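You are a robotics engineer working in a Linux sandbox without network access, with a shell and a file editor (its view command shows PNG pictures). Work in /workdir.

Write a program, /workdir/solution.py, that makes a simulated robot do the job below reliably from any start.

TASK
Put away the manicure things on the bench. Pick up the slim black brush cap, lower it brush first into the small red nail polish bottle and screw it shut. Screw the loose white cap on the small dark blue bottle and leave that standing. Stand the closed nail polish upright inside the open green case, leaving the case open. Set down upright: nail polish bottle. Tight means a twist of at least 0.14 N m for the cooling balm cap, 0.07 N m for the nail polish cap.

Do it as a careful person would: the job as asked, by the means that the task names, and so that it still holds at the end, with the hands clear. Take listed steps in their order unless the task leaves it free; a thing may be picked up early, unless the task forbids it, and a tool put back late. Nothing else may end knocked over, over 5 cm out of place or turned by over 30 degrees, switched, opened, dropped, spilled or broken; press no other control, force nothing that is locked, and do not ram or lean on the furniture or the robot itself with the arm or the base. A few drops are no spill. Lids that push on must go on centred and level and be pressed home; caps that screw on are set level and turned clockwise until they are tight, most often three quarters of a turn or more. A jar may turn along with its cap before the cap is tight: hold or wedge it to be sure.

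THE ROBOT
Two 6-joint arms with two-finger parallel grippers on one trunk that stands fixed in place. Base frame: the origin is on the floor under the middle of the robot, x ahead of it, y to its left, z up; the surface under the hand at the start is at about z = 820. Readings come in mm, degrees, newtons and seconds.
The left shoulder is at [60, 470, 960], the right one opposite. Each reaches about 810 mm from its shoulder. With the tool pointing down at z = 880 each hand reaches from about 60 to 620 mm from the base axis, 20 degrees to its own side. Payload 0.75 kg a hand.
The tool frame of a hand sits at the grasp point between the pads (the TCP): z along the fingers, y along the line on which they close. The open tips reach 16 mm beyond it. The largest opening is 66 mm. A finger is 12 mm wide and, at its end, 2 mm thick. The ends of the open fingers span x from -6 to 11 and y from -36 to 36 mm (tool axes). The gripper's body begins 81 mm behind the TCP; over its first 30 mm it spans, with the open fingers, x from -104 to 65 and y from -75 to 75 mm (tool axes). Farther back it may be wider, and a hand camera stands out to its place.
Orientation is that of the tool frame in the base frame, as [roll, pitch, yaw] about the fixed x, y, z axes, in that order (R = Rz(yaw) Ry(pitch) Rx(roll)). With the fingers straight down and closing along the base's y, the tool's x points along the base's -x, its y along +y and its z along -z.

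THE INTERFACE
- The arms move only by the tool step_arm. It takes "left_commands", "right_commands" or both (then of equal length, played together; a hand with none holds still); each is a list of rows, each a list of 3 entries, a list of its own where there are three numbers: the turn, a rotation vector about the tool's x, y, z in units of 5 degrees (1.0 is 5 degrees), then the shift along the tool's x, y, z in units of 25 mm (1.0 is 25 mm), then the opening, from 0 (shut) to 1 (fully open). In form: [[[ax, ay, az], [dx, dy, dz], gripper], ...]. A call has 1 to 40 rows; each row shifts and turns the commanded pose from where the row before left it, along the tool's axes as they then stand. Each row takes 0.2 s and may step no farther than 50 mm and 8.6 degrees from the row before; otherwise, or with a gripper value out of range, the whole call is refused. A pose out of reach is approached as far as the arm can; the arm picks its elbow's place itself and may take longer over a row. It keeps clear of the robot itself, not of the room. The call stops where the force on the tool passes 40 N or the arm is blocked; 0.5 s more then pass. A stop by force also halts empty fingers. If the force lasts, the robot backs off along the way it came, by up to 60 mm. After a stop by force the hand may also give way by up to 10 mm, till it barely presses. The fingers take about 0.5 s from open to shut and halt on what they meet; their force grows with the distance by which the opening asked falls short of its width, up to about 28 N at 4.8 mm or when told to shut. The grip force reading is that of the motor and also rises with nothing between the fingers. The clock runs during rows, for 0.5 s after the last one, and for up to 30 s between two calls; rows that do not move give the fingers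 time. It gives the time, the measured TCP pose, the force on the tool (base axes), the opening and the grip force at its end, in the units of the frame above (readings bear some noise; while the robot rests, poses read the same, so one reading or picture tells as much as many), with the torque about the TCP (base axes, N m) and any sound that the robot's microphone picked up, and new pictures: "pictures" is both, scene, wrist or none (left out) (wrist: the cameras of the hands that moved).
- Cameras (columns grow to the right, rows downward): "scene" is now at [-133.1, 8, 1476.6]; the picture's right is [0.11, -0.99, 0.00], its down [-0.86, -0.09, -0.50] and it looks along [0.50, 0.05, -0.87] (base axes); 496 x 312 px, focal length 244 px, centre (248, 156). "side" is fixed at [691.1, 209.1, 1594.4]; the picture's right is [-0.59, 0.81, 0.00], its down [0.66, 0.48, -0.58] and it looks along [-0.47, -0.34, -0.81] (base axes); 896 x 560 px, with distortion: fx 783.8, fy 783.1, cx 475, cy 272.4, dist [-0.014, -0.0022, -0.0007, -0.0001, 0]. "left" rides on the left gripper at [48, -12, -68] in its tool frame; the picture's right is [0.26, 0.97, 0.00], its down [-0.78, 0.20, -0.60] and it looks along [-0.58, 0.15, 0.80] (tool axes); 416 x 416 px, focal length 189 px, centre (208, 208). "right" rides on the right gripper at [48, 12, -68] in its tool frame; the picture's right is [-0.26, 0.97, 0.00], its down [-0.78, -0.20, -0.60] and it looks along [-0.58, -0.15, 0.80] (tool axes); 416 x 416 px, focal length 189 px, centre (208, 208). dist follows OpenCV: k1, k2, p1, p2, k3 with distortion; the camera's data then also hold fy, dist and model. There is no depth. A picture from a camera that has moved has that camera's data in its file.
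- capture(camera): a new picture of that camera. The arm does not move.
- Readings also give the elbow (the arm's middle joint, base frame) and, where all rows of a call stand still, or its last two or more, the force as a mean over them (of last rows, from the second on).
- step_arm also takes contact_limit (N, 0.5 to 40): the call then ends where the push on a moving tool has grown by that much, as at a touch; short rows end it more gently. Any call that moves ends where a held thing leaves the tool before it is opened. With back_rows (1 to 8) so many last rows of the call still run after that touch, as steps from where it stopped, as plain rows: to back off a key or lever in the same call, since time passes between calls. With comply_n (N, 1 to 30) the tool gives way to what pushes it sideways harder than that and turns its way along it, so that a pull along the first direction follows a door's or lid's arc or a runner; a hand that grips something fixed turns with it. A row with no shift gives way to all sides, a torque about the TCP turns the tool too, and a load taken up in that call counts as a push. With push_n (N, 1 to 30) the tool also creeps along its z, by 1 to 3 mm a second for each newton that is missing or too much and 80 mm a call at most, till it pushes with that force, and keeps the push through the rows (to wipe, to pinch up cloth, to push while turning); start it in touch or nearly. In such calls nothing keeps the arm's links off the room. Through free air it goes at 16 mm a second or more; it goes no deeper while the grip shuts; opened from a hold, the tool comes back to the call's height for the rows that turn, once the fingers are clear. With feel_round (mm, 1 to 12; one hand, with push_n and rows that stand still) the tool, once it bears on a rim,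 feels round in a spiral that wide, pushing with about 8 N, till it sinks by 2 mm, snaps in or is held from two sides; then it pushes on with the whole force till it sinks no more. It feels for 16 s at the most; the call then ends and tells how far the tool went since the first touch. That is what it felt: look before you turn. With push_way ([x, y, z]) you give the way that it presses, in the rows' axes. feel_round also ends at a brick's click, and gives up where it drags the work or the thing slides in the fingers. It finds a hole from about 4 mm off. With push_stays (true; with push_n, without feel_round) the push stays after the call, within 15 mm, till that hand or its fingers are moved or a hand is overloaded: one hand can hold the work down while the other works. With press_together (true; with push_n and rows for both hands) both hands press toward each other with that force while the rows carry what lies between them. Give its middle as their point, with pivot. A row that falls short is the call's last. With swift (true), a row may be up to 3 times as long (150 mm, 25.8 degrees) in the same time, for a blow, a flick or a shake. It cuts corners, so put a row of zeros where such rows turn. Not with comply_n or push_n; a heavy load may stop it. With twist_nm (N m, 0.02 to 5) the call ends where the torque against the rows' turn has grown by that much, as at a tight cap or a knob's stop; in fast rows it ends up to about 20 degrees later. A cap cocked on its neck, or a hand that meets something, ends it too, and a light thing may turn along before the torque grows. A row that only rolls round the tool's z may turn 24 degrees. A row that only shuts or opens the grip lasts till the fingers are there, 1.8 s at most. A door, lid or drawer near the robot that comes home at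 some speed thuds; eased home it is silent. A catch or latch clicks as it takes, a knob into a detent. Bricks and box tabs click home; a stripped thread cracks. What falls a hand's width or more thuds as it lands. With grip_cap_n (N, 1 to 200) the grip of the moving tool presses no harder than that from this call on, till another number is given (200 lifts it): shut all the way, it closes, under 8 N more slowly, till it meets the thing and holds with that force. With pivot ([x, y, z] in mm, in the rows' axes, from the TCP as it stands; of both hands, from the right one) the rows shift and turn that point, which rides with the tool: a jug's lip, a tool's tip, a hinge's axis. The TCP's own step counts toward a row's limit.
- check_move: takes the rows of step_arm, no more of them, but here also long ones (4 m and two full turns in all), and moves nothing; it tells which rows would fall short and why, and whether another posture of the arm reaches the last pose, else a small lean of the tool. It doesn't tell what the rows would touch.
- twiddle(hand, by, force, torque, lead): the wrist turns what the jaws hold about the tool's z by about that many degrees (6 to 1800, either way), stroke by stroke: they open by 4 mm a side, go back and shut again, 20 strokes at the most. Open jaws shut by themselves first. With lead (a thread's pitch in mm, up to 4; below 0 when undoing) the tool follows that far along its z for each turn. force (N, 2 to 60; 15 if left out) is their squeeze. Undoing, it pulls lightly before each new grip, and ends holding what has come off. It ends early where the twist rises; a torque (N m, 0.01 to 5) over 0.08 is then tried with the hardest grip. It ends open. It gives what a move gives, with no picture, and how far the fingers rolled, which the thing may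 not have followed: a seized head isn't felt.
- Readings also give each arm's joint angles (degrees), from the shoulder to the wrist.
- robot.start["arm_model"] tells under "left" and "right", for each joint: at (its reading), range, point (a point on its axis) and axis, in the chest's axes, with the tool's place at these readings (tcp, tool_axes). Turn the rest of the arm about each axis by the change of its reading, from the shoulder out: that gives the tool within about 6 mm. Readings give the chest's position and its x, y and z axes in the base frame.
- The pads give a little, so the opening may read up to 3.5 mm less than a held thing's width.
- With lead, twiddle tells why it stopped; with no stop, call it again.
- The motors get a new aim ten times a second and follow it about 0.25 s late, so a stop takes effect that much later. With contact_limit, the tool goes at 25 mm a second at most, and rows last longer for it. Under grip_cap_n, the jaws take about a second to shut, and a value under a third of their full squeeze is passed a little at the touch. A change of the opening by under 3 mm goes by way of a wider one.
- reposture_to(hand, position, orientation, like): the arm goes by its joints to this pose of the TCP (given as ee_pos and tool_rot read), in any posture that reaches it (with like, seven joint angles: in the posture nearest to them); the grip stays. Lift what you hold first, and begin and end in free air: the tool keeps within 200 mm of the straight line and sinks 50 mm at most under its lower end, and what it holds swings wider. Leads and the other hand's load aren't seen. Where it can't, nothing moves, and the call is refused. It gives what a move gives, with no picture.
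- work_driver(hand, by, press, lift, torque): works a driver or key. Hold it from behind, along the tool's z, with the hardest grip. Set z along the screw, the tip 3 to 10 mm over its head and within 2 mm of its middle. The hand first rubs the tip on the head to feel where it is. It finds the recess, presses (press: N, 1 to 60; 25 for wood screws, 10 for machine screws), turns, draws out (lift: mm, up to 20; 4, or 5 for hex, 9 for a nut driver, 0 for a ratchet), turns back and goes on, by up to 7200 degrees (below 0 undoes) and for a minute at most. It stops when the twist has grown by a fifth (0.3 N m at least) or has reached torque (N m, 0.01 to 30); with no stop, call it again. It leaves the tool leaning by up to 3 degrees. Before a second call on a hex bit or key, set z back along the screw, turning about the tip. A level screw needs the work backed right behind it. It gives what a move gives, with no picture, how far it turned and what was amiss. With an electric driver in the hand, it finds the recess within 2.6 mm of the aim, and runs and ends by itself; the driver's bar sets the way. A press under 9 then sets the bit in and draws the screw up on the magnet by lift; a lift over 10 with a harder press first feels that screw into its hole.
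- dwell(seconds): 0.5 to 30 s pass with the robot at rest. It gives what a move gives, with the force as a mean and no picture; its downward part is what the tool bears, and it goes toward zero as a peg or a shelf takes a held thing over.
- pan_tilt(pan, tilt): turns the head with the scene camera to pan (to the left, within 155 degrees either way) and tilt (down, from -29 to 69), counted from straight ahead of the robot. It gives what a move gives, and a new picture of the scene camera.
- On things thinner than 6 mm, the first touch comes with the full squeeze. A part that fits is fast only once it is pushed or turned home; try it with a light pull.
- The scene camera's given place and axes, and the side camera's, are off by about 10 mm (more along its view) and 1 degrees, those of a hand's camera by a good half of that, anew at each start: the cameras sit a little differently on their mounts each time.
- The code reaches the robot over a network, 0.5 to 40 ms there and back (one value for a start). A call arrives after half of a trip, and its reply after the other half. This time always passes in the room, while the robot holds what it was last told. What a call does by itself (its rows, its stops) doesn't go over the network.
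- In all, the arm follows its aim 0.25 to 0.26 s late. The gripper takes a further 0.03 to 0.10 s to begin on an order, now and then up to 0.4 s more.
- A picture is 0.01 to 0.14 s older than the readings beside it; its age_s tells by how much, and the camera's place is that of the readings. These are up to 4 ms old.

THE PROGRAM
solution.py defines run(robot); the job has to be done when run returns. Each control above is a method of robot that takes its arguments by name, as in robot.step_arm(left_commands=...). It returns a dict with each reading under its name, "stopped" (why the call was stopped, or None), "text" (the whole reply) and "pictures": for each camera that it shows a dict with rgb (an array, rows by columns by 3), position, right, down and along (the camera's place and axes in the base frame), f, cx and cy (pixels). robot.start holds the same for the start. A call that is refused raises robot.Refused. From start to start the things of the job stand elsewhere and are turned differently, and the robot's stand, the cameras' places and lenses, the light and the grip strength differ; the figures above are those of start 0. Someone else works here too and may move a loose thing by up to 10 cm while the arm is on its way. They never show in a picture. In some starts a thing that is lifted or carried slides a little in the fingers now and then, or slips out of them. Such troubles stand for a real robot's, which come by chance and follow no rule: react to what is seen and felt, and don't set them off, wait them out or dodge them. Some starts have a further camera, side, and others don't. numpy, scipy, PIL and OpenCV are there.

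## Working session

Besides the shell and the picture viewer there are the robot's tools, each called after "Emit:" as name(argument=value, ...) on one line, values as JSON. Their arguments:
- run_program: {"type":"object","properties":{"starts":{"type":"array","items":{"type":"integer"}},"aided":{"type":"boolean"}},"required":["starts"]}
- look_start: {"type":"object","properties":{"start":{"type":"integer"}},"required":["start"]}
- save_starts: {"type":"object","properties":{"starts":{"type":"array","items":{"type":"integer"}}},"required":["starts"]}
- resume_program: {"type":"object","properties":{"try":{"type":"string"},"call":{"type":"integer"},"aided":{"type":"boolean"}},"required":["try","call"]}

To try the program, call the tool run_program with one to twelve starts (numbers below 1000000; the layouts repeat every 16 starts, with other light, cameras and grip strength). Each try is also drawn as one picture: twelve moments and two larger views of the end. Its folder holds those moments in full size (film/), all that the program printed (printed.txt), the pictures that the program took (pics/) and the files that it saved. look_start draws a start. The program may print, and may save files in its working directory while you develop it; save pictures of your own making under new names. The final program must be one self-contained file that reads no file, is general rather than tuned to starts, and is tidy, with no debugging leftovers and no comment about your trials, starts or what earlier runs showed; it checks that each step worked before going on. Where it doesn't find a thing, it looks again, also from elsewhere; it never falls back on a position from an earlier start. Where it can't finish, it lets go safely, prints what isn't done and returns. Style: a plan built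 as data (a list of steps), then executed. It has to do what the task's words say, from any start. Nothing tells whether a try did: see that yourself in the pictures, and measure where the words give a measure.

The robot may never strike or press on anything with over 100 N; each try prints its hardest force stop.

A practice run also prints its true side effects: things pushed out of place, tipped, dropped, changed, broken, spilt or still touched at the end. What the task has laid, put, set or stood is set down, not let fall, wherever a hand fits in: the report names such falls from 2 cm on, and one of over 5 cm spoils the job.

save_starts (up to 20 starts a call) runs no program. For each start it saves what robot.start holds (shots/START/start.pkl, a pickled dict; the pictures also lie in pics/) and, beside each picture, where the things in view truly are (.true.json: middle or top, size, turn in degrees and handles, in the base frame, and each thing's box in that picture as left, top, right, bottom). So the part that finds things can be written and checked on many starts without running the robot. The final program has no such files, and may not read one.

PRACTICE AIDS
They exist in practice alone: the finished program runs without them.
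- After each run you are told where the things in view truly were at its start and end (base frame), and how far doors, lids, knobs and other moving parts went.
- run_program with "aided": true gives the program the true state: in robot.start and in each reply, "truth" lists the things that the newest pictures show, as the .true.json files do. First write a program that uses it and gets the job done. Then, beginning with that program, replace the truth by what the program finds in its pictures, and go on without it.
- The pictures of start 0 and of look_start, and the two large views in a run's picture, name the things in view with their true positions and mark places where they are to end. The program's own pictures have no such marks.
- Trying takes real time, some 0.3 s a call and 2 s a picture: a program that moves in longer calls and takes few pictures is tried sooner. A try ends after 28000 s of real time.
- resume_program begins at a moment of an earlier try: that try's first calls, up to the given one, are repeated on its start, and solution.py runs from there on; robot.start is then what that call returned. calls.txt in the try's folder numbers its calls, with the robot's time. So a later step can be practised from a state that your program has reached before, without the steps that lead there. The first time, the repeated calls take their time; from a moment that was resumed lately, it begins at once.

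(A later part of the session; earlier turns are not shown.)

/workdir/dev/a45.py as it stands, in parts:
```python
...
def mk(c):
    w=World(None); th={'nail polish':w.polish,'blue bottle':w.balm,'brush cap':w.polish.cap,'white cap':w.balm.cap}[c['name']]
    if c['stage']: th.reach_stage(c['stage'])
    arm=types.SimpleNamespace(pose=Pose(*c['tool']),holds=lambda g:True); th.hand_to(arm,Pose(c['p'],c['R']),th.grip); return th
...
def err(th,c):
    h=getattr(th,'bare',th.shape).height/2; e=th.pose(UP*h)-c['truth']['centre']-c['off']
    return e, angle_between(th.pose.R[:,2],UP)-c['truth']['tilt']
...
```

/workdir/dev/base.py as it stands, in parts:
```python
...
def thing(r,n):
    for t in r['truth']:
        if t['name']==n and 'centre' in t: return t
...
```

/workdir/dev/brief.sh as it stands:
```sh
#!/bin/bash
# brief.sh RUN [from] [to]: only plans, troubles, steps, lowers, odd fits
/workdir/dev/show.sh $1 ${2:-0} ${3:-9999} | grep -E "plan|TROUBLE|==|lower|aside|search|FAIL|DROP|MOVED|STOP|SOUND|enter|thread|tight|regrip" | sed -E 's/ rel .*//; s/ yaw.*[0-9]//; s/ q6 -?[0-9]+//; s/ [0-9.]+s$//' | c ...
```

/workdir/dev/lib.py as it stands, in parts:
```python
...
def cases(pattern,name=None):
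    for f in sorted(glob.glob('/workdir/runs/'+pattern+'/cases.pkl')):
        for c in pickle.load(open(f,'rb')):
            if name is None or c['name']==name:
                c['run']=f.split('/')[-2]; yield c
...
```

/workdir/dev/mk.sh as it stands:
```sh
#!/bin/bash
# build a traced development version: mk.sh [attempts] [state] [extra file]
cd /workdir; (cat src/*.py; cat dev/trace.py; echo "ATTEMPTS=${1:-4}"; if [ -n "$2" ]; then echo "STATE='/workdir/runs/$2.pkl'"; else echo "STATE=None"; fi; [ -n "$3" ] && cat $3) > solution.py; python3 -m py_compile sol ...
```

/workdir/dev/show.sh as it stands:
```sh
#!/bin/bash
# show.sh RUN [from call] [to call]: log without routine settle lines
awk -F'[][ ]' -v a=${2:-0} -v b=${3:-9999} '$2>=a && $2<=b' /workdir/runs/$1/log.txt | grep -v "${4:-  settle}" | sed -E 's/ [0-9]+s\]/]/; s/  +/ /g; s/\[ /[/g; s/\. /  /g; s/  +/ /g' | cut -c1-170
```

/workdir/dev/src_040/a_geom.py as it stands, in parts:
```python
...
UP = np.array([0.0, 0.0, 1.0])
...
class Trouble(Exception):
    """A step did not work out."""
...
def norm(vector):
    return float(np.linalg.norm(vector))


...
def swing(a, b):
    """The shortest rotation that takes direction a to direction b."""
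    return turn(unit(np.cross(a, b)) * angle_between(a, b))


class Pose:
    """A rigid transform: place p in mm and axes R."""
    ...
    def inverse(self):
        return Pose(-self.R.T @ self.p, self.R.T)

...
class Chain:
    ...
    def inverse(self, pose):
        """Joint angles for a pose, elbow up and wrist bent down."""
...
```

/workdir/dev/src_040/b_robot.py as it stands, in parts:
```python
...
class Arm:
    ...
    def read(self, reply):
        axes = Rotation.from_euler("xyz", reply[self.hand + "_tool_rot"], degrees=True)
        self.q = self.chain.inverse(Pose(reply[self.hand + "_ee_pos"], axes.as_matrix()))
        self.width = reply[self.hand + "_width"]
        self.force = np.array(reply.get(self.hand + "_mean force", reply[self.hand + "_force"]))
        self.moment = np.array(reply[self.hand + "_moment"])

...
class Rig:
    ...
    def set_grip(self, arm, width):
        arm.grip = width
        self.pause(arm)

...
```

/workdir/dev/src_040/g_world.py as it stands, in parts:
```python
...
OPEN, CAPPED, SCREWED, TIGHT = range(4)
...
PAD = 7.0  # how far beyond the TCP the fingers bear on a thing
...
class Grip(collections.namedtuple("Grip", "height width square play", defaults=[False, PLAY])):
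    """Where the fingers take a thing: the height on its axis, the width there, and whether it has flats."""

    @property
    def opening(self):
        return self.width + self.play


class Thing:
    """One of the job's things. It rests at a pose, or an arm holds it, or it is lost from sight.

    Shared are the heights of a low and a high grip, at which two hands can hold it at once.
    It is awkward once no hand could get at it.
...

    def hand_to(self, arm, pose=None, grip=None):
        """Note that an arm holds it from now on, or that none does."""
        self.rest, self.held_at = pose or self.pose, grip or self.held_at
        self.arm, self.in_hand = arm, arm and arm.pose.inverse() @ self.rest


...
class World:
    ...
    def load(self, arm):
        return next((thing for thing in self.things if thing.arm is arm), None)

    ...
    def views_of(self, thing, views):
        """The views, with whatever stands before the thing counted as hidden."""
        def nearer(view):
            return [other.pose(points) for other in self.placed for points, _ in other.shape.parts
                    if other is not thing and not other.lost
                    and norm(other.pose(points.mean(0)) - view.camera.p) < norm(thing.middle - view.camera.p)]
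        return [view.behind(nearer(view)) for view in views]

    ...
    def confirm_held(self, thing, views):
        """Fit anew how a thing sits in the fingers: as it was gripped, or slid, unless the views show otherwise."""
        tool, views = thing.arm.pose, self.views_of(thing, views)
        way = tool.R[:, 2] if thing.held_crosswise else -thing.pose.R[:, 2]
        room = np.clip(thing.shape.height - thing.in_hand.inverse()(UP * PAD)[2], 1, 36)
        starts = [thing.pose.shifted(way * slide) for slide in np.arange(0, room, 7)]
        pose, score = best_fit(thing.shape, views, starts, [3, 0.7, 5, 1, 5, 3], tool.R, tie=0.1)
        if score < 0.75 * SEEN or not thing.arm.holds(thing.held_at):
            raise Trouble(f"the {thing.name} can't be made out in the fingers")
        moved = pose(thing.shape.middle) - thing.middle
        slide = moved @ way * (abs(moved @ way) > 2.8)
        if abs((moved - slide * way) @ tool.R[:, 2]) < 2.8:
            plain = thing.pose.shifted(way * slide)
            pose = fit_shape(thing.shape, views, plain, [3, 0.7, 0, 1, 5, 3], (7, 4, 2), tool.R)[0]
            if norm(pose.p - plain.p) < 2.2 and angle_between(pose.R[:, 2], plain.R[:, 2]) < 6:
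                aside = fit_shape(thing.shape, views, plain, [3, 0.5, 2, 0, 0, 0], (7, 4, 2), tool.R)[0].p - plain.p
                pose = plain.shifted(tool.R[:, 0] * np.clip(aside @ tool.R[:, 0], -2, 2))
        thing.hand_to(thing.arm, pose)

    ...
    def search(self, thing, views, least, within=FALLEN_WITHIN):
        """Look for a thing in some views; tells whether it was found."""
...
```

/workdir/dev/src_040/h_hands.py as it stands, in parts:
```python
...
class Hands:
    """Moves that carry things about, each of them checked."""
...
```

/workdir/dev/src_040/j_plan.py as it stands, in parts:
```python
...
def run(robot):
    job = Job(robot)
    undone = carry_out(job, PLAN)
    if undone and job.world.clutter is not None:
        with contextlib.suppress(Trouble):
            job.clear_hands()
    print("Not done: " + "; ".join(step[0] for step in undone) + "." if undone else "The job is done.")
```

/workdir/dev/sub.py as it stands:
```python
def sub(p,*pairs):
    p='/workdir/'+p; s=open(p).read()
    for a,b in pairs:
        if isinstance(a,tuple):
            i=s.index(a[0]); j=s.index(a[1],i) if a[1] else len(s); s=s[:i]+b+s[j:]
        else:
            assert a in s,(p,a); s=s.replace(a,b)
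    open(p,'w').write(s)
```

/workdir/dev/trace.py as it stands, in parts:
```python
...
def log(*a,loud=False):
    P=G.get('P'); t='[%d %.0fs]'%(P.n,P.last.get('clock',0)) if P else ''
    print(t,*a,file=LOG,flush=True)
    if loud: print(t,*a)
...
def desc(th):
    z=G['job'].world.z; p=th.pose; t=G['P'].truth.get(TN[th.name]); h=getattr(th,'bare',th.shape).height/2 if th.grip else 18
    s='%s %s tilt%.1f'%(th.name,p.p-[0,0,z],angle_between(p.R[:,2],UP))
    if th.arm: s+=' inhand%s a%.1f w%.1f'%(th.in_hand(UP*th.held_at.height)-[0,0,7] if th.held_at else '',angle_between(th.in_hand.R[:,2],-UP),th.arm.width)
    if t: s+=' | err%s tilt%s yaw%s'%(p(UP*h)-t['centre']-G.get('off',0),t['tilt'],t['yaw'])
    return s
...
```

```bash
cd /workdir/dev; python3 - <<'E'
from sub import sub
sub('src/g_world.py',('''    def hand_to(self, arm''','''    @property
    def squared(self):
        """Its pose as the pads line it up: midway between them and parallel to them."""
        held, flat = self.in_hand, np.array([1, 0, 1])
        height = held.inverse()(UP * PAD)[2]
        R = swing(held.R[:, 2], held.R[:, 2] * flat) @ held.R
        return self.arm.pose @ Pose(held(UP * height) * flat - R[:, 2] * height, R)

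    def hand_to(self, arm'''),
('''        tool, views = thing.arm.pose, self.views_of(thing, views)
''','''        thing.hand_to(thing.arm, thing.squared)
        tool, views = thing.arm.pose, self.views_of(thing, views)
'''))
E
cat > a53.py <<'E'
import glob,re,numpy as np,sys
np.set_printoptions(precision=1,suppress=True,linewidth=170)
num=lambda s:np.array(list(map(float,s.split())))
R={'nail':[],'blue':[]}
for f in sorted(sum([glob.glob('/workdir/runs/'+p+'/log.txt') for p in sys.argv[1:]],[])):
    L=open(f).read().split('\n')
    for i,l in enumerate(L):
        m=re.search(r'twist (\d+) (\w) \[(.*?)\].*F\[(.*?)\]',l)
        if not m: continue
        p=[re.search(r'(lower \w+ foot \S+|grip) '+m[2]+r' \[(.*?)\]',x) for x in L[:i]]; p=[x for x in p if x]
        n=[re.search(r'fit \S+ (\w+) .*inhand\[(.*?)\] a(\S+)',x) for x in L[i:i+25]]; n=[x for x in n if x]
        if p and n and n[0][1] in R:
            a=num(p[-1][2]); d=num(m[3])-a; u=a[:2]-[60,470 if m[2]=='l' else -470]; u/=np.linalg.norm(u)
            R[n[0][1]].append([d[:2]@u,d[1]*u[0]-d[0]*u[1],d[2],num(m[4])[2],*num(n[0][2])[[0,2]],float(n[0][3])])
for k,r in R.items(): print(k,len(r),'out side z F inx inz tilt'); print(np.percentile(r,[0,10,50,90,100],axis=0))
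E
python3 a53.py '032*' '039*' '040*'
```

```text
nail 19 out side z F inx inz tilt
[[-0.2 -5.9 -3.7  7.  -2.7 -8.1  1.8]
 [ 0.3 -5.1 -3.6 10.  -0.1 -4.8  2.7]
 [ 2.3 -3.5 -3.2 13.   2.1 -3.3  5.4]
 [ 3.9 -1.1 -2.4 16.4  3.6 -1.3  8.5]
 [ 4.7 -0.1 -2.2 19.   4.2 -0.8  8.6]]
blue 18 out side z F inx inz tilt
[[ 0.3 -6.9 -5.3  6.  -4.9 -5.8  0.9]
 [ 0.8 -5.8 -4.2  7.7 -2.  -4.6  1.3]
 [ 2.7 -3.4 -2.9 11.  -0.1 -3.7  3.2]
 [ 5.5  0.2 -2.5 14.   1.6 -2.2  5. ]
 [ 6.4  4.7 -2.3 14.   2.3  0.1  5.6]]
```

```bash
cd /workdir; for f in $(ls -d runs/01[5-9]* runs/02* runs/03[12]* runs/040*); do grep -h -m3 "TROUBLE.*\(left the tool\|did not stay\)" $f/log.txt 2>/dev/null | sed -E "s/^/$(basename $f) /; s/TROUBLE //; s/a move was stopped in//; s/: the held.*//" | cut -c1-130; done; ls -d runs/01[5-9]* runs/02* runs/03[12]* runs/040* | wc -l; ls runs/039_start66/pics | tail -3
```

```text
019_start4 [34 48s] make room for the nail polish :  row 23 (right hand)
029_start42 [146 191s] set the nail polish down :  row 16 (right hand)
029_start42 [315 414s] stand the nail polish in the case :  row 7 (left hand)
029_start45 [120 169s] make room for the blue bottle :  row 5 (right hand)
032_start49 [236 329s] find the things :  row 1 (left hand)
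040_start74 [279 366s] stand the nail polish in the case : the nail polish did not stay in the fingers
040_start74 [280 367s] find the things :  row 3 (left hand)
67
247_left.png
248_right.json
248_right.png
```

```bash
cd /workdir/dev; cat > a54.py <<'E'
from a45 import *
for pat in ('01[5-9]*','02*','03[0-26-9]*','04*'):
  for c in cases(pat):
    if held(c):
        try: th=mk(c); e=err(th,c)[0]
        except Exception: continue
        if e[2]>5.5: print(c['run'][:3]+':'+c['run'][9:],c['n'],c['name'][:5],c['stage'],'%.0f'%e[2],end=' | ')
E
python3 a54.py; ls ../runs/039_start66/pics | sed -n '95,135p' | grep png | tr '\n' ' '
```

```text
015:0 38 nail  0 13 | 015:0 165 blue  0 27 | 015:0 266 blue  3 46 | 020:6 141 blue  0 35 | 022:15 177 blue  2 87 | 022:15 182 blue  2 89 | 022:15 185 blue  2 31 | 023:21 116 blue  0 34 | 029:46 218 nail  3 12 | 031:42 411 nail  3 18 | 032:49 235 blue  3 54 | 032:54 109 blue  0 19 | 036:61 209 blue  0 15 | 036:61 354 nail  3 14 | 039:64 157 blue  0 36 | 190_right.png 192_left.png 193_right.png 198_left.png 199_right.png 201_left.png 202_right.png 204_left.png 205_right.png 207_left.png 208_right.png 211_left.png 212_right.png 216_left.png 217_right.png 220_left.png 221_right.png 223_left.png 224_right.png 226_left.png 
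```

```bash
cd /workdir; cat > dev/drop3.py <<'E'
import os
_S=int(os.getcwd().split('start')[-1]); _rng=np.random.default_rng(_S); _left=[3]
_travel=Hands.travel
def travel(self,arm,goal,*a,**k):
    th=self.world.load(arm)
    if isinstance(th,Bottle) and th.stage!=CAPPED and _left[0] and _rng.random()<(0.4 if th.upright else 0.15):
        _left[0]-=1; rig=self.rig; key=th.name+str(th.stage)
        def play(paths,rest=0):
            del rig.play; aims=paths[arm]; f=_rng.uniform(.1,1); rig.play({arm:aims[:int(len(aims)*f)+1]}); log('DROP',key,'%.2f'%f,desc(th))
            rig.set_grip(arm,arm.width+5); rig.play({arm:[arm.aim]},2); rig.set_grip(arm,0)
            raise Trouble('test drop')
        rig.play=play
    return _travel(self,arm,goal,*a,**k)
Hands.travel=travel
E
dev/mk.sh 20 "" dev/drop3.py
```

```text
(no output)
```

Emit:
run_program(starts=[76,77,78,79,80,81], aided=true)

```text
start 76: the program ran to its end; ended at 599 s after 449 calls; force stops 0; side effects: none; picture: runs/041_start76/film.png
truly, at the start (base frame, mm): nail polish bottle middle [482.0, -19.0, 837.0], turned -114.0 degrees; cooling balm bottle middle [432.0, 70.0, 854.0], turned -112.0 degrees; travel soap case top [335.0, 241.0, 823.0], turned 16.0 degrees; travel soap case lid middle [321.0, 291.0, 887.0], turned to 120.0 degrees (shut 0.0, open 140.0); hand soap pump middle [554.0, 250.0, 975.0], slid to -0.0 (shut 0.0, open 12.0); travel soap case middle [335.0, 241.0, 838.0], turned 16.0 degrees; mouthwash cap middle [555.0, 370.0, 982.0], turned -90.0 degrees; hand soap bottle middle [565.0, 250.0, 886.0], turned -90.0 degrees; nail polish cap middle [400.0, -200.0, 850.0], turned -90.0 degrees; cooling balm cap middle [340.0, 0.0, 829.0], turned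 -90.0 degrees; mouthwash bottle middle [555.0, 370.0, 904.0], turned -90.0 degrees; gel nail tip middle [640.0, 193.0, 849.0], turned -90.0 degrees; gel nail tip middle [640.0, 174.0, 849.0], turned -90.0 degrees; gel nail tip middle [640.0, 155.0, 849.0], turned -90.0 degrees; gel nail tip middle [640.0, 136.0, 849.0], turned -90.0 degrees; toothbrush key middle [653.0, 350.0, 920.0], slid to -0.0 (shut 0.0, open 3.0)
truly, at the end (base frame, mm): nail polish bottle middle [338.0, 237.0, 841.0], turned -11.0 degrees; cooling balm bottle middle [433.0, 70.0, 854.0], turned 22.0 degrees; travel soap case top [336.0, 241.0, 823.0], turned 16.0 degrees; travel soap case lid middle [321.0, 291.0, 887.0], turned to 120.1 degrees (shut 0.0, open 140.0); nail polish cap middle [338.0, 237.0, 862.0], turned 15.0 degrees; travel soap case middle [336.0, 241.0, 838.0], turned 16.0 degrees; mouthwash cap middle [555.0, 370.0, 982.0], turned -90.0 degrees; mouthwash bottle middle [555.0, 370.0, 904.0], turned -90.0 degrees; hand soap pump middle [554.0, 250.0, 975.0], slid to -0.0 (shut 0.0, open 12.0); towel tongs middle [522.0, -455.0, 828.0], turned -90.0 degrees; lipstick cap middle [540.0, -270.0, 871.0], turned -90.0 degrees; lipstick middle [540.0, -270.0, 853.0], turned -90.0 degrees; hand soap bottle middle [565.0, 250.0, 886.0], turned -90.0 degrees; sprung arm of the tongs middle [548.0, -470.0, 828.0], turned to 12.0 degrees (shut 0.0, open 12.0); toothbrush middle [525.0, 534.0, 827.0], turned -86.0 degrees; cooling balm cap middle [433.0, 70.0, 882.0], turned -45.0 degrees
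truly, parts that move: travel soap case lid turns from 0 (shut) to 140 (open) degrees: 120 at the start, 120 to 120.1 on the way, 120.1 at the end; hand soap pump slides from 0 (shut) to 12 (open) mm: -0 at the start, -0 to -0 on the way, -0 at the end; toothbrush key slides from 0 (shut) to 3 (open) mm: -0 at the start, -0 to -0 on the way, -0 at the end; sprung arm of the tongs turns from 0 (shut) to 12 (open) degrees: 12 at the start, 12 to 12 on the way, 12 at the end; middle bench drawer slides from 0 (shut) to 400 (open) mm: 0 at the start, 0 to 0 on the way, 0 at the end; wax warmer dial turns from 0 (shut) to 180 (open) degrees: 0 at the start, 0 to 0 on the way, 0 at the end; right bench drawer slides from 0 (shut) to 400 (open) mm: 0 at the start, 0 to 0 on the way, 0 at the end
Could not leave the blue bottle standing in its place: test drop.
Could not leave the blue bottle standing in its place: test drop.
Could not leave the blue bottle standing in its place: a move was stopped in row 2 (left hand): the held thing left the tool; the commanded pose is now the measured one.
The job is done.

start 77: the program ran to its end; ended at 539 s after 386 calls; force stops 0; side effects: none; picture: runs/041_start77/film.png
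truly, at the start (base frame, mm): nail polish bottle middle [401.0, -118.0, 837.0], turned -95.0 degrees; cooling balm bottle middle [453.0, -19.0, 854.0], turned 23.0 degrees; travel soap case top [462.0, 285.0, 823.0], turned -84.0 degrees; cooling balm cap middle [340.0, 0.0, 829.0], turned -90.0 degrees; hand soap pump middle [554.0, 250.0, 975.0], slid to -0.0 (shut 0.0, open 12.0); nail polish cap middle [400.0, -200.0, 850.0], turned -90.0 degrees; travel soap case lid middle [514.0, 290.0, 887.0], turned to 120.0 degrees (shut 0.0, open 140.0); travel soap case middle [462.0, 285.0, 838.0], turned -84.0 degrees; hand soap bottle middle [565.0, 250.0, 886.0], turned -90.0 degrees; mouthwash cap middle [555.0, 370.0, 982.0], turned -90.0 degrees; lipstick cap middle [540.0, -270.0, 871.0], turned -90.0 degrees; gel nail tip middle [640.0, 117.0, 849.0], turned -90.0 degrees; gel nail tip middle [640.0, 136.0, 849.0], turned -90.0 degrees; gel nail tip middle [640.0, 155.0, 849.0], turned -90.0 degrees; gel nail tip middle [640.0, 174.0, 849.0], turned -90.0 degrees; gel nail tip middle [640.0, 193.0, 849.0], turned -90.0 degrees
truly, at the end (base frame, mm): nail polish bottle middle [462.0, 284.0, 841.0], turned 17.0 degrees; cooling balm bottle middle [456.0, -18.0, 854.0], turned 103.0 degrees; travel soap case top [462.0, 285.0, 823.0], turned -84.0 degrees; nail polish cap middle [462.0, 284.0, 862.0], turned 6.0 degrees; mouthwash cap middle [555.0, 370.0, 982.0], turned -90.0 degrees; travel soap case middle [462.0, 285.0, 838.0], turned -84.0 degrees; travel soap case lid middle [514.0, 290.0, 887.0], turned to 120.1 degrees (shut 0.0, open 140.0); mouthwash bottle middle [555.0, 370.0, 904.0], turned -90.0 degrees; hand soap pump middle [554.0, 250.0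, 975.0], slid to -0.0 (shut 0.0, open 12.0); towel tongs middle [522.0, -455.0, 828.0], turned -90.0 degrees; lipstick cap middle [540.0, -270.0, 871.0], turned -90.0 degrees; hand soap bottle middle [565.0, 250.0, 886.0], turned -90.0 degrees; lipstick middle [540.0, -270.0, 853.0], turned -90.0 degrees; sprung arm of the tongs middle [549.0, -470.0, 828.0], turned to 12.0 degrees (shut 0.0, open 12.0); toothbrush middle [525.0, 534.0, 827.0], turned -86.0 degrees; makeup sponge middle [555.0, -200.0, 834.0]
truly, parts that move: hand soap pump slides from 0 (shut) to 12 (open) mm: -0 at the start, -0 to -0 on the way, -0 at the end; travel soap case lid turns from 0 (shut) to 140 (open) degrees: 120 at the start, 120 to 120.1 on the way, 120.1 at the end; sprung arm of the tongs turns from 0 (shut) to 12 (open) degrees: 12 at the start, 12 to 12 on the way, 12 at the end; toothbrush key slides from 0 (shut) to 3 (open) mm: -0 at the start, -0 to -0 on the way, -0 at the end; wax warmer dial turns from 0 (shut) to 180 (open) degrees: 0 at the start, 0 to 0 on the way, 0 at the end; middle bench drawer slides from 0 (shut) to 400 (open) mm: 0 at the start, 0 to 0 on the way, 0 at the end; right bench drawer slides from 0 (shut) to 400 (open) mm: 0 at the start, 0 to 0 on the way, 0 at the end
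Could not make room for the blue bottle: test drop.
Could not make room for the blue bottle: test drop.
Could not tighten the white cap: test drop.
The job is done.

start 78: the program ran to its end; ended at 614 s after 494 calls; force stops 0; side effects: bench polish was dropped, not set down; blue vial was dropped, not set down; picture: runs/041_start78/film.png
truly, at the start (base frame, mm): nail polish bottle middle [391.0, -90.0, 837.0], turned -164.0 degrees; cooling balm bottle middle [485.0, 161.0, 854.0], turned -167.0 degrees; travel soap case top [435.0, 19.0, 823.0], turned 24.0 degrees; travel soap case lid middle [414.0, 66.0, 887.0], turned to 120.0 degrees (shut 0.0, open 140.0); nail polish cap middle [400.0, -200.0, 850.0], turned -90.0 degrees; cooling balm cap middle [340.0, 0.0, 829.0], turned -90.0 degrees; hand soap pump middle [554.0, 250.0, 975.0], slid to -0.0 (shut 0.0, open 12.0); travel soap case middle [435.0, 19.0, 838.0], turned 24.0 degrees; lipstick cap middle [540.0, -270.0, 871.0], turned -90.0 degrees; mouthwash cap middle [555.0, 370.0, 982.0], turned -90.0 degrees; hand soap bottle middle [565.0, 250.0, 886.0], turned -90.0 degrees; makeup sponge middle [555.0, -200.0, 834.0]; lipstick middle [540.0, -270.0, 853.0], turned -90.0 degrees; mouthwash bottle middle [555.0, 370.0, 904.0], turned -90.0 degrees; wax pot middle [590.0, -72.0, 864.0], turned -110.0 degrees
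truly, at the end (base frame, mm): nail polish bottle middle [441.0, 16.0, 841.0], turned -137.0 degrees; cooling balm bottle middle [488.0, 161.0, 854.0], turned -134.0 degrees; travel soap case top [436.0, 22.0, 823.0], turned 23.0 degrees; mouthwash cap middle [555.0, 370.0, 982.0], turned -90.0 degrees; mouthwash bottle middle [555.0, 370.0, 904.0], turned -90.0 degrees; hand soap pump middle [554.0, 250.0, 975.0], slid to -0.0 (shut 0.0, open 12.0); towel tongs middle [522.0, -455.0, 828.0], turned -90.0 degrees; lipstick cap middle [540.0, -270.0, 871.0], turned -90.0 degrees; cooling balm cap middle [488.0, 161.0, 882.0], turned -173.0 degrees; lipstick middle [540.0, -270.0, 853.0], turned -90.0 degrees; hand soap bottle middle [565.0, 250.0, 886.0], turned -90.0 degrees; sprung arm of the tongs middle [548.0, -470.0, 828.0], turned to 12.0 degrees (shut 0.0, open 12.0); toothbrush middle [525.0, 534.0, 827.0], turned -86.0 degrees; travel soap case lid middle [415.0, 70.0, 887.0], turned to 120.1 degrees (shut 0.0, open 140.0); makeup sponge middle [555.0, -200.0, 834.0]; beaker middle [630.0, 465.0, 865.0], turned -90.0 degrees
truly, parts that move: travel soap case lid turns from 0 (shut) to 140 (open) degrees: 120 at the start, 120 to 120.1 on the way, 120.1 at the end; hand soap pump slides from 0 (shut) to 12 (open) mm: -0 at the start, -0 to -0 on the way, -0 at the end; sprung arm of the tongs turns from 0 (shut) to 12 (open) degrees: 12 at the start, 12 to 12 on the way, 12 at the end; toothbrush key slides from 0 (shut) to 3 (open) mm: -0 at the start, -0 to -0 on the way, -0 at the end; middle bench drawer slides from 0 (shut) to 400 (open) mm: 0 at the start, 0 to 0 on the way, 0 at the end; right bench drawer slides from 0 (shut) to 400 (open) mm: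 0 at the start, 0 to 0 on the way, 0 at the end; wax warmer dial turns from 0 (shut) to 180 (open) degrees: 0 at the start, 0 to 0 on the way, 0 at the end; straightener arm turns from -9 (shut) to 0 (open) degrees: -9 at the start, -9 to -9 on the way, -9 at the end
Could not make room for the blue bottle: the blue bottle can't be made out in the fingers.
Could not find the things: a move was stopped in row 10 (left hand): the held thing left the tool; the commanded pose is now the measured one.
Could not tighten the white cap: test drop.
Could not stand the nail polish in the case: test drop.
The job is done.

start 79: the program ran to its end; ended at 418 s after 289 calls; force stops 0; side effects: bench polish tipped; picture: runs/041_start79/film.png
truly, at the start (base frame, mm): nail polish bottle middle [353.0, -252.0, 837.0], turned 101.0 degrees; cooling balm bottle middle [445.0, -87.0, 854.0], turned 49.0 degrees; travel soap case top [268.0, 111.0, 823.0], turned 10.0 degrees; travel soap case lid middle [259.0, 162.0, 887.0], turned to 120.0 degrees (shut 0.0, open 140.0); travel soap case middle [268.0, 111.0, 838.0], turned 10.0 degrees; cooling balm cap middle [340.0, -50.0, 829.0], turned -90.0 degrees; nail polish cap middle [400.0, -250.0, 850.0], turned -90.0 degrees; hand soap pump middle [554.0, 200.0, 975.0], slid to -0.0 (shut 0.0, open 12.0); lipstick cap middle [540.0, -320.0, 871.0], turned -90.0 degrees; hand soap bottle middle [565.0, 200.0, 886.0], turned -90.0 degrees; lipstick middle [540.0, -320.0, 853.0], turned -90.0 degrees; makeup sponge middle [555.0, -250.0, 834.0]; wax pot middle [590.0, -122.0, 864.0], turned -110.0 degrees; middle bench drawer middle [460.0, 99.0, 669.0], slid to 0.0 (shut 0.0, open 400.0); nail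 tip stand middle [640.0, 105.0, 833.0], turned -90.0 degrees; mouthwash bottle middle [555.0, 320.0, 904.0], turned -90.0 degrees
truly, at the end (base frame, mm): nail polish bottle middle [336.0, -42.0, 851.0], turned -5.0 degrees; cooling balm bottle middle [445.0, -87.0, 854.0], turned 49.0 degrees; travel soap case top [268.0, 111.0, 823.0], turned 10.0 degrees; travel soap case lid middle [259.0, 162.0, 887.0], turned to 120.0 degrees (shut 0.0, open 140.0); mouthwash cap middle [555.0, 320.0, 982.0], turned -90.0 degrees; lipstick cap middle [540.0, -320.0, 871.0], turned -90.0 degrees; mouthwash bottle middle [555.0, 320.0, 904.0], turned -90.0 degrees; lipstick middle [540.0, -320.0, 853.0], turned -90.0 degrees; toothbrush middle [525.0, 484.0, 827.0], turned -86.0 degrees; towel tongs middle [522.0, -505.0, 828.0], turned -90.0 degrees; hand soap pump middle [554.0, 200.0, 975.0], slid to -0.0 (shut 0.0, open 12.0); travel soap case middle [268.0, 111.0, 838.0], turned 10.0 degrees; makeup sponge middle [555.0, -250.0, 834.0]; nail polish cap middle [334.0, -63.0, 851.0], turned 175.0 degrees; sprung arm of the tongs middle [548.0, -520.0, 828.0], turned to 12.0 degrees (shut 0.0, open 12.0); hand soap bottle middle [565.0, 200.0, 886.0], turned -90.0 degrees
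truly, parts that move: travel soap case lid turns from 0 (shut) to 140 (open) degrees: 120 at the start, 120 to 120 on the way, 120 at the end; hand soap pump slides from 0 (shut) to 12 (open) mm: -0 at the start, -0 to -0 on the way, -0 at the end; middle bench drawer slides from 0 (shut) to 400 (open) mm: 0 at the start, 0 to 0 on the way, 0 at the end; sprung arm of the tongs turns from 0 (shut) to 12 (open) degrees: 12 at the start, 12 to 12 on the way, 12 at the end; toothbrush key slides from 0 (shut) to 3 (open) mm: -0 at the start, -0 to -0 on the way, -0 at the end; right bench drawer slides from 0 (shut) to 400 (open) mm: 0 at the start, 0 to 0 on the way, 0 at the end; straightener arm turns from -9 (shut) to 0 (open) degrees: -9 at the start, -9 to -9 on the way, -9 at the end
Could not lower the brush cap into the nail polish: the nail polish is not as it was.
Could not set the nail polish down: test drop.
Could not right what has fallen: test drop.
Could not find the things: the nail polish is nowhere to be seen.
Could not right what has fallen: test drop.
Could not right what has fallen: the nail polish is not as it was.
Could not right what has fallen: the nail polish is not as it was.
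Could not right what has fallen: the nail polish is not as it was.
Could not right what has fallen: the nail polish is not as it was.
Not done: set the nail polish down; make room for the blue bottle; put the white cap on the blue bottle; screw the white cap on; tighten the white cap; leave the blue bottle standing in its place; stand the nail polish in the case; see that the blue bottle still stands.

start 80: the program ran to its end; ended at 562 s after 424 calls; force stops 0; side effects: none; picture: runs/041_start80/film.png
truly, at the start (base frame, mm): nail polish bottle middle [462.0, -185.0, 837.0], turned -163.0 degrees; cooling balm bottle middle [430.0, -12.0, 854.0], turned -52.0 degrees; travel soap case top [339.0, 160.0, 823.0], turned 179.0 degrees; nail polish cap middle [400.0, -200.0, 850.0], turned -90.0 degrees; travel soap case lid middle [338.0, 108.0, 887.0], turned to 120.0 degrees (shut 0.0, open 140.0); travel soap case middle [339.0, 160.0, 838.0], turned 179.0 degrees; cooling balm cap middle [340.0, 0.0, 829.0], turned -90.0 degrees; lipstick cap middle [540.0, -270.0, 871.0], turned -90.0 degrees; lipstick middle [540.0, -270.0, 853.0], turned -90.0 degrees; makeup sponge middle [555.0, -200.0, 834.0]; hand soap pump middle [554.0, 250.0, 975.0], slid to -0.0 (shut 0.0, open 12.0); wax pot middle [590.0, -72.0, 864.0], turned -110.0 degrees; hand soap bottle middle [565.0, 250.0, 886.0], turned -90.0 degrees; mouthwash cap middle [555.0, 370.0, 982.0], turned -90.0 degrees; face cream lid middle [680.0, -220.0, 866.0], turned -90.0 degrees; towel tongs middle [522.0, -455.0, 828.0], turned -90.0 degrees
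truly, at the end (base frame, mm): nail polish bottle middle [341.0, 161.0, 841.0], turned 18.0 degrees; cooling balm bottle middle [432.0, -6.0, 854.0], turned -145.0 degrees; travel soap case top [339.0, 160.0, 823.0], turned 179.0 degrees; nail polish cap middle [341.0, 161.0, 862.0], turned 35.0 degrees; mouthwash cap middle [555.0, 370.0, 982.0], turned -90.0 degrees; travel soap case middle [339.0, 160.0, 838.0], turned 179.0 degrees; mouthwash bottle middle [555.0, 370.0, 904.0], turned -90.0 degrees; hand soap pump middle [554.0, 250.0, 975.0], slid to -0.0 (shut 0.0, open 12.0); towel tongs middle [522.0, -455.0, 828.0], turned -90.0 degrees; lipstick cap middle [540.0, -270.0, 871.0], turned -90.0 degrees; travel soap case lid middle [338.0, 108.0, 887.0], turned to 120.1 degrees (shut 0.0, open 140.0); lipstick middle [540.0, -270.0, 853.0], turned -90.0 degrees; sprung arm of the tongs middle [548.0, -470.0, 828.0], turned to 12.0 degrees (shut 0.0, open 12.0); hand soap bottle middle [565.0, 250.0, 886.0], turned -90.0 degrees; toothbrush middle [525.0, 534.0, 827.0], turned -86.0 degrees; makeup sponge middle [555.0, -200.0, 834.0]
truly, parts that move: travel soap case lid turns from 0 (shut) to 140 (open) degrees: 120 at the start, 120 to 120.1 on the way, 120.1 at the end; hand soap pump slides from 0 (shut) to 12 (open) mm: -0 at the start, -0 to -0 on the way, -0 at the end; sprung arm of the tongs turns from 0 (shut) to 12 (open) degrees: 12 at the start, 12 to 12 on the way, 12 at the end; toothbrush key slides from 0 (shut) to 3 (open) mm: -0 at the start, -0 to -0 on the way, -0 at the end; wax warmer dial turns from 0 (shut) to 180 (open) degrees: 0 at the start, 0 to 0 on the way, 0 at the end; right bench drawer slides from 0 (shut) to 400 (open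) mm: 0 at the start, 0 to 0 on the way, 0 at the end; middle bench drawer slides from 0 (shut) to 400 (open) mm: 0 at the start, 0 to 0 on the way, 0 at the end
Could not tighten the brush cap: test drop.
Could not tighten the brush cap: test drop.
Could not make room for the blue bottle: test drop.
The job is done.

start 81: the program ran to its end; ended at 713 s after 535 calls; force stops 2, the hardest at 40 N; side effects: none; picture: runs/041_start81/film.png
truly, at the start (base frame, mm): nail polish bottle middle [363.0, -170.0, 837.0], turned -97.0 degrees; cooling balm bottle middle [465.0, 43.0, 854.0], turned 151.0 degrees; travel soap case top [366.0, 170.0, 823.0], turned 77.0 degrees; travel soap case lid middle [315.0, 181.0, 887.0], turned to 120.0 degrees (shut 0.0, open 140.0); travel soap case middle [366.0, 170.0, 838.0], turned 77.0 degrees; cooling balm cap middle [390.0, 0.0, 829.0], turned -90.0 degrees; nail polish cap middle [450.0, -200.0, 850.0], turned -90.0 degrees; hand soap pump middle [604.0, 250.0, 975.0], slid to -0.0 (shut 0.0, open 12.0); lipstick cap middle [590.0, -270.0, 871.0], turned -90.0 degrees; lipstick middle [590.0, -270.0, 853.0], turned -90.0 degrees; makeup sponge middle [605.0, -200.0, 834.0]; hand soap bottle middle [615.0, 250.0, 886.0], turned -90.0 degrees; mouthwash cap middle [605.0, 370.0, 982.0], turned -90.0 degrees
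truly, at the end (base frame, mm): nail polish bottle middle [368.0, 170.0, 841.0], turned 34.0 degrees; cooling balm bottle middle [466.0, 42.0, 854.0], turned -150.0 degrees; travel soap case top [366.0, 170.0, 823.0], turned 77.0 degrees; travel soap case lid middle [316.0, 181.0, 887.0], turned to 120.1 degrees (shut 0.0, open 140.0); nail polish cap middle [368.0, 170.0, 862.0], turned 44.0 degrees; travel soap case middle [366.0, 170.0, 838.0], turned 77.0 degrees; mouthwash cap middle [605.0, 370.0, 982.0], turned -90.0 degrees; mouthwash bottle middle [605.0, 370.0, 904.0], turned -90.0 degrees; hand soap pump middle [604.0, 250.0, 975.0], slid to -0.0 (shut 0.0, open 12.0); towel tongs middle [572.0, -455.0, 828.0], turned -90.0 degrees; lipstick cap middle [590.0, -270.0, 871.0], turned -90.0 degrees; lipstick middle [590.0, -270.0, 853.0], turned -90.0 degrees; hand soap bottle middle [615.0, 250.0, 886.0], turned -90.0 degrees; toothbrush middle [575.0, 534.0, 827.0], turned -86.0 degrees; sprung arm of the tongs middle [598.0, -470.0, 828.0], turned to 12.0 degrees (shut 0.0, open 12.0); cooling balm cap middle [466.0, 42.0, 882.0], turned -40.0 degrees
truly, parts that move: travel soap case lid turns from 0 (shut) to 140 (open) degrees: 120 at the start, 120 to 120.1 on the way, 120.1 at the end; hand soap pump slides from 0 (shut) to 12 (open) mm: -0 at the start, -0 to -0 on the way, -0 at the end; sprung arm of the tongs turns from 0 (shut) to 12 (open) degrees: 12 at the start, 12 to 12 on the way, 12 at the end; right bench drawer slides from 0 (shut) to 400 (open) mm: 0 at the start, 0 to 0 on the way, 0 at the end; middle bench drawer slides from 0 (shut) to 400 (open) mm: 0 at the start, 0 to 0 on the way, 0 at the end; toothbrush key slides from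 0 (shut) to 3 (open) mm: -0 at the start, -0 to -0 on the way, -0 at the end
Could not set the nail polish down: the nail polish can't be made out in the fingers.
Could not set the nail polish down: the nail polish can't be made out in the fingers.
Could not tighten the white cap: test drop.
Could not make room for the blue bottle: test drop.
Could not tighten the white cap: a move was stopped in row 26 (right hand): the force on the tool passed its limit at 40 N (the readings are from after the stop); the commanded pose is now the measured one.
Could not tighten the white cap: a move was stopped in row 3 (right hand): the force on the tool passed its limit at 40 N (the readings are from after the stop); the commanded pose is now the measured one.
Could not stand the nail polish in the case: test drop.
The job is done.
```

```bash
cd /workdir
dev/brief.sh 041_start79 70 | head -40
```

```text
[86] tight True r [364.4 -82 105.3] F[-5 -5 2.] w13.7 4 30 4 28 30 28 31 22 35 [-155.0, 14.0]
[88] == (from 66) tighten the brush cap
[90] DROP nail polish3 0.93 nail polish [315.4 20.6 34.7] tilt0.4 inhand[-1 0.4 -1.8] a2.0 w13.7 | err[1.6 0.4 1.4]
[93] TROUBLE set the nail polish down : test drop
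[93] == (from 88) set the nail polish down
[110] search True 10 nail polish [283.8 43.7 13.1] tilt90.0 | err[-0.1 0.8 0.1] tilt92
[110] search False 10 blue bottle [442.7 -91.4 0 ] tilt0.0 | err[0 -0.6 -0.1] tilt0
[110] search True 10 white cap [338.1 -53.4 0 ] tilt0.0 | err[0.4 0.4 -0.3] tilt0
[110] search True 10 green case [267.9 108.5 0 ] tilt0.0 | err[2.1 1.3 0 ] tilt0
[110] == (from 93) find the things
[110] plan nail polish left lean90 h12 18.0
[113] search False 1 nail polish [284.9 43.7 13.1] tilt90.0 | err[0.7 1.2 0.1] tilt92
[120] DROP nail polish3 0.18 nail polish [300 33.6 47.8] tilt82.8 inhand[-0.6 -0 5.6] a89.9 w25.8 | err[1.1 0.8 0 ]
[123] TROUBLE right what has fallen : test drop
[123] == (from 110) right what has fallen
[140] search False 10 nail polish [299.7 33.4 49.9] tilt82.5 | err[0.9 42.4 39.2] tilt92
[140] search True 10 blue bottle [442.6 -91.6 0 ] tilt0.0 | err[-0.1 -0.8 -0.1] tilt0
[140] search True 10 white cap [338 -53.3 0 ] tilt0.0 | err[0.3 0.5 -0.3] tilt0
[140] search True 10 green case [268.1 108.7 0 ] tilt0.0 | err[2.4 1.5 0 ] tilt0
[157] search False 10 nail polish [299.7 33.4 49.9] tilt82.5 | err[0.9 42.4 39.2] tilt92
[157] search True 10 blue bottle [442.7 -91.5 0 ] tilt0.0 | err[0 -0.7 -0.1] tilt0
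[157] search True 10 white cap [337.9 -53.3 0 ] tilt0.0 | err[0.2 0.5 -0.3] tilt0
[157] search False 10 green case [268.1 108.7 0 ] tilt0.0 | err[2.4 1.5 0 ] tilt0
[157] TROUBLE find the things : the nail polish is nowhere to be seen
[157] == (from 123) find the things
[174] search True 10 nail polish [297.7 -8.1 13.1] tilt90.0 | err[-0.3 0.1 0.1] tilt92
[174] search True 10 blue bottle [442.8 -91.5 0 ] tilt0.0 | err[0.1 -0.7 -0.1] tilt0
[174] search True 10 white cap [338.2 -53.5 0 ] tilt0.0 | err[0.5 0.2 -0.3] tilt0
[174] search True 10 green case [267.6 108.9 0 ] tilt0.0 | err[1.9 1.7 0 ] tilt0
[174] == (from 157) find the things
[174] plan nail polish left lean90 h12 18.0
[191] DROP nail polish3 0.53 nail polish [336.8 -9.5 62.7] tilt60.7 inhand[0.4 -0 0.5] a90.1 w0.0 | err[-0.4 20.4 4
[194] TROUBLE right what has fallen : test drop
[194] == (from 174) right what has fallen
[211] search True 10 nail polish [340.2 -24.4 13.1] tilt90.0 | err[4.7 3.7 -17.9] tilt90
[211] search True 10 blue bottle [443 -91.4 0 ] tilt0.0 | err[0.3 -0.6 -0.1] tilt0
[211] search False 10 white cap [338.2 -53.5 0 ] tilt0.0 | err[-0.5 2.2 -0.3] tilt0
[211] search False 10 green case [267.6 108.9 0 ] tilt0.0 | err[1.9 1.7 0 ] tilt0
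[211] == (from 194) find the things
[211] plan nail polish right lean90 h12 18.0
```

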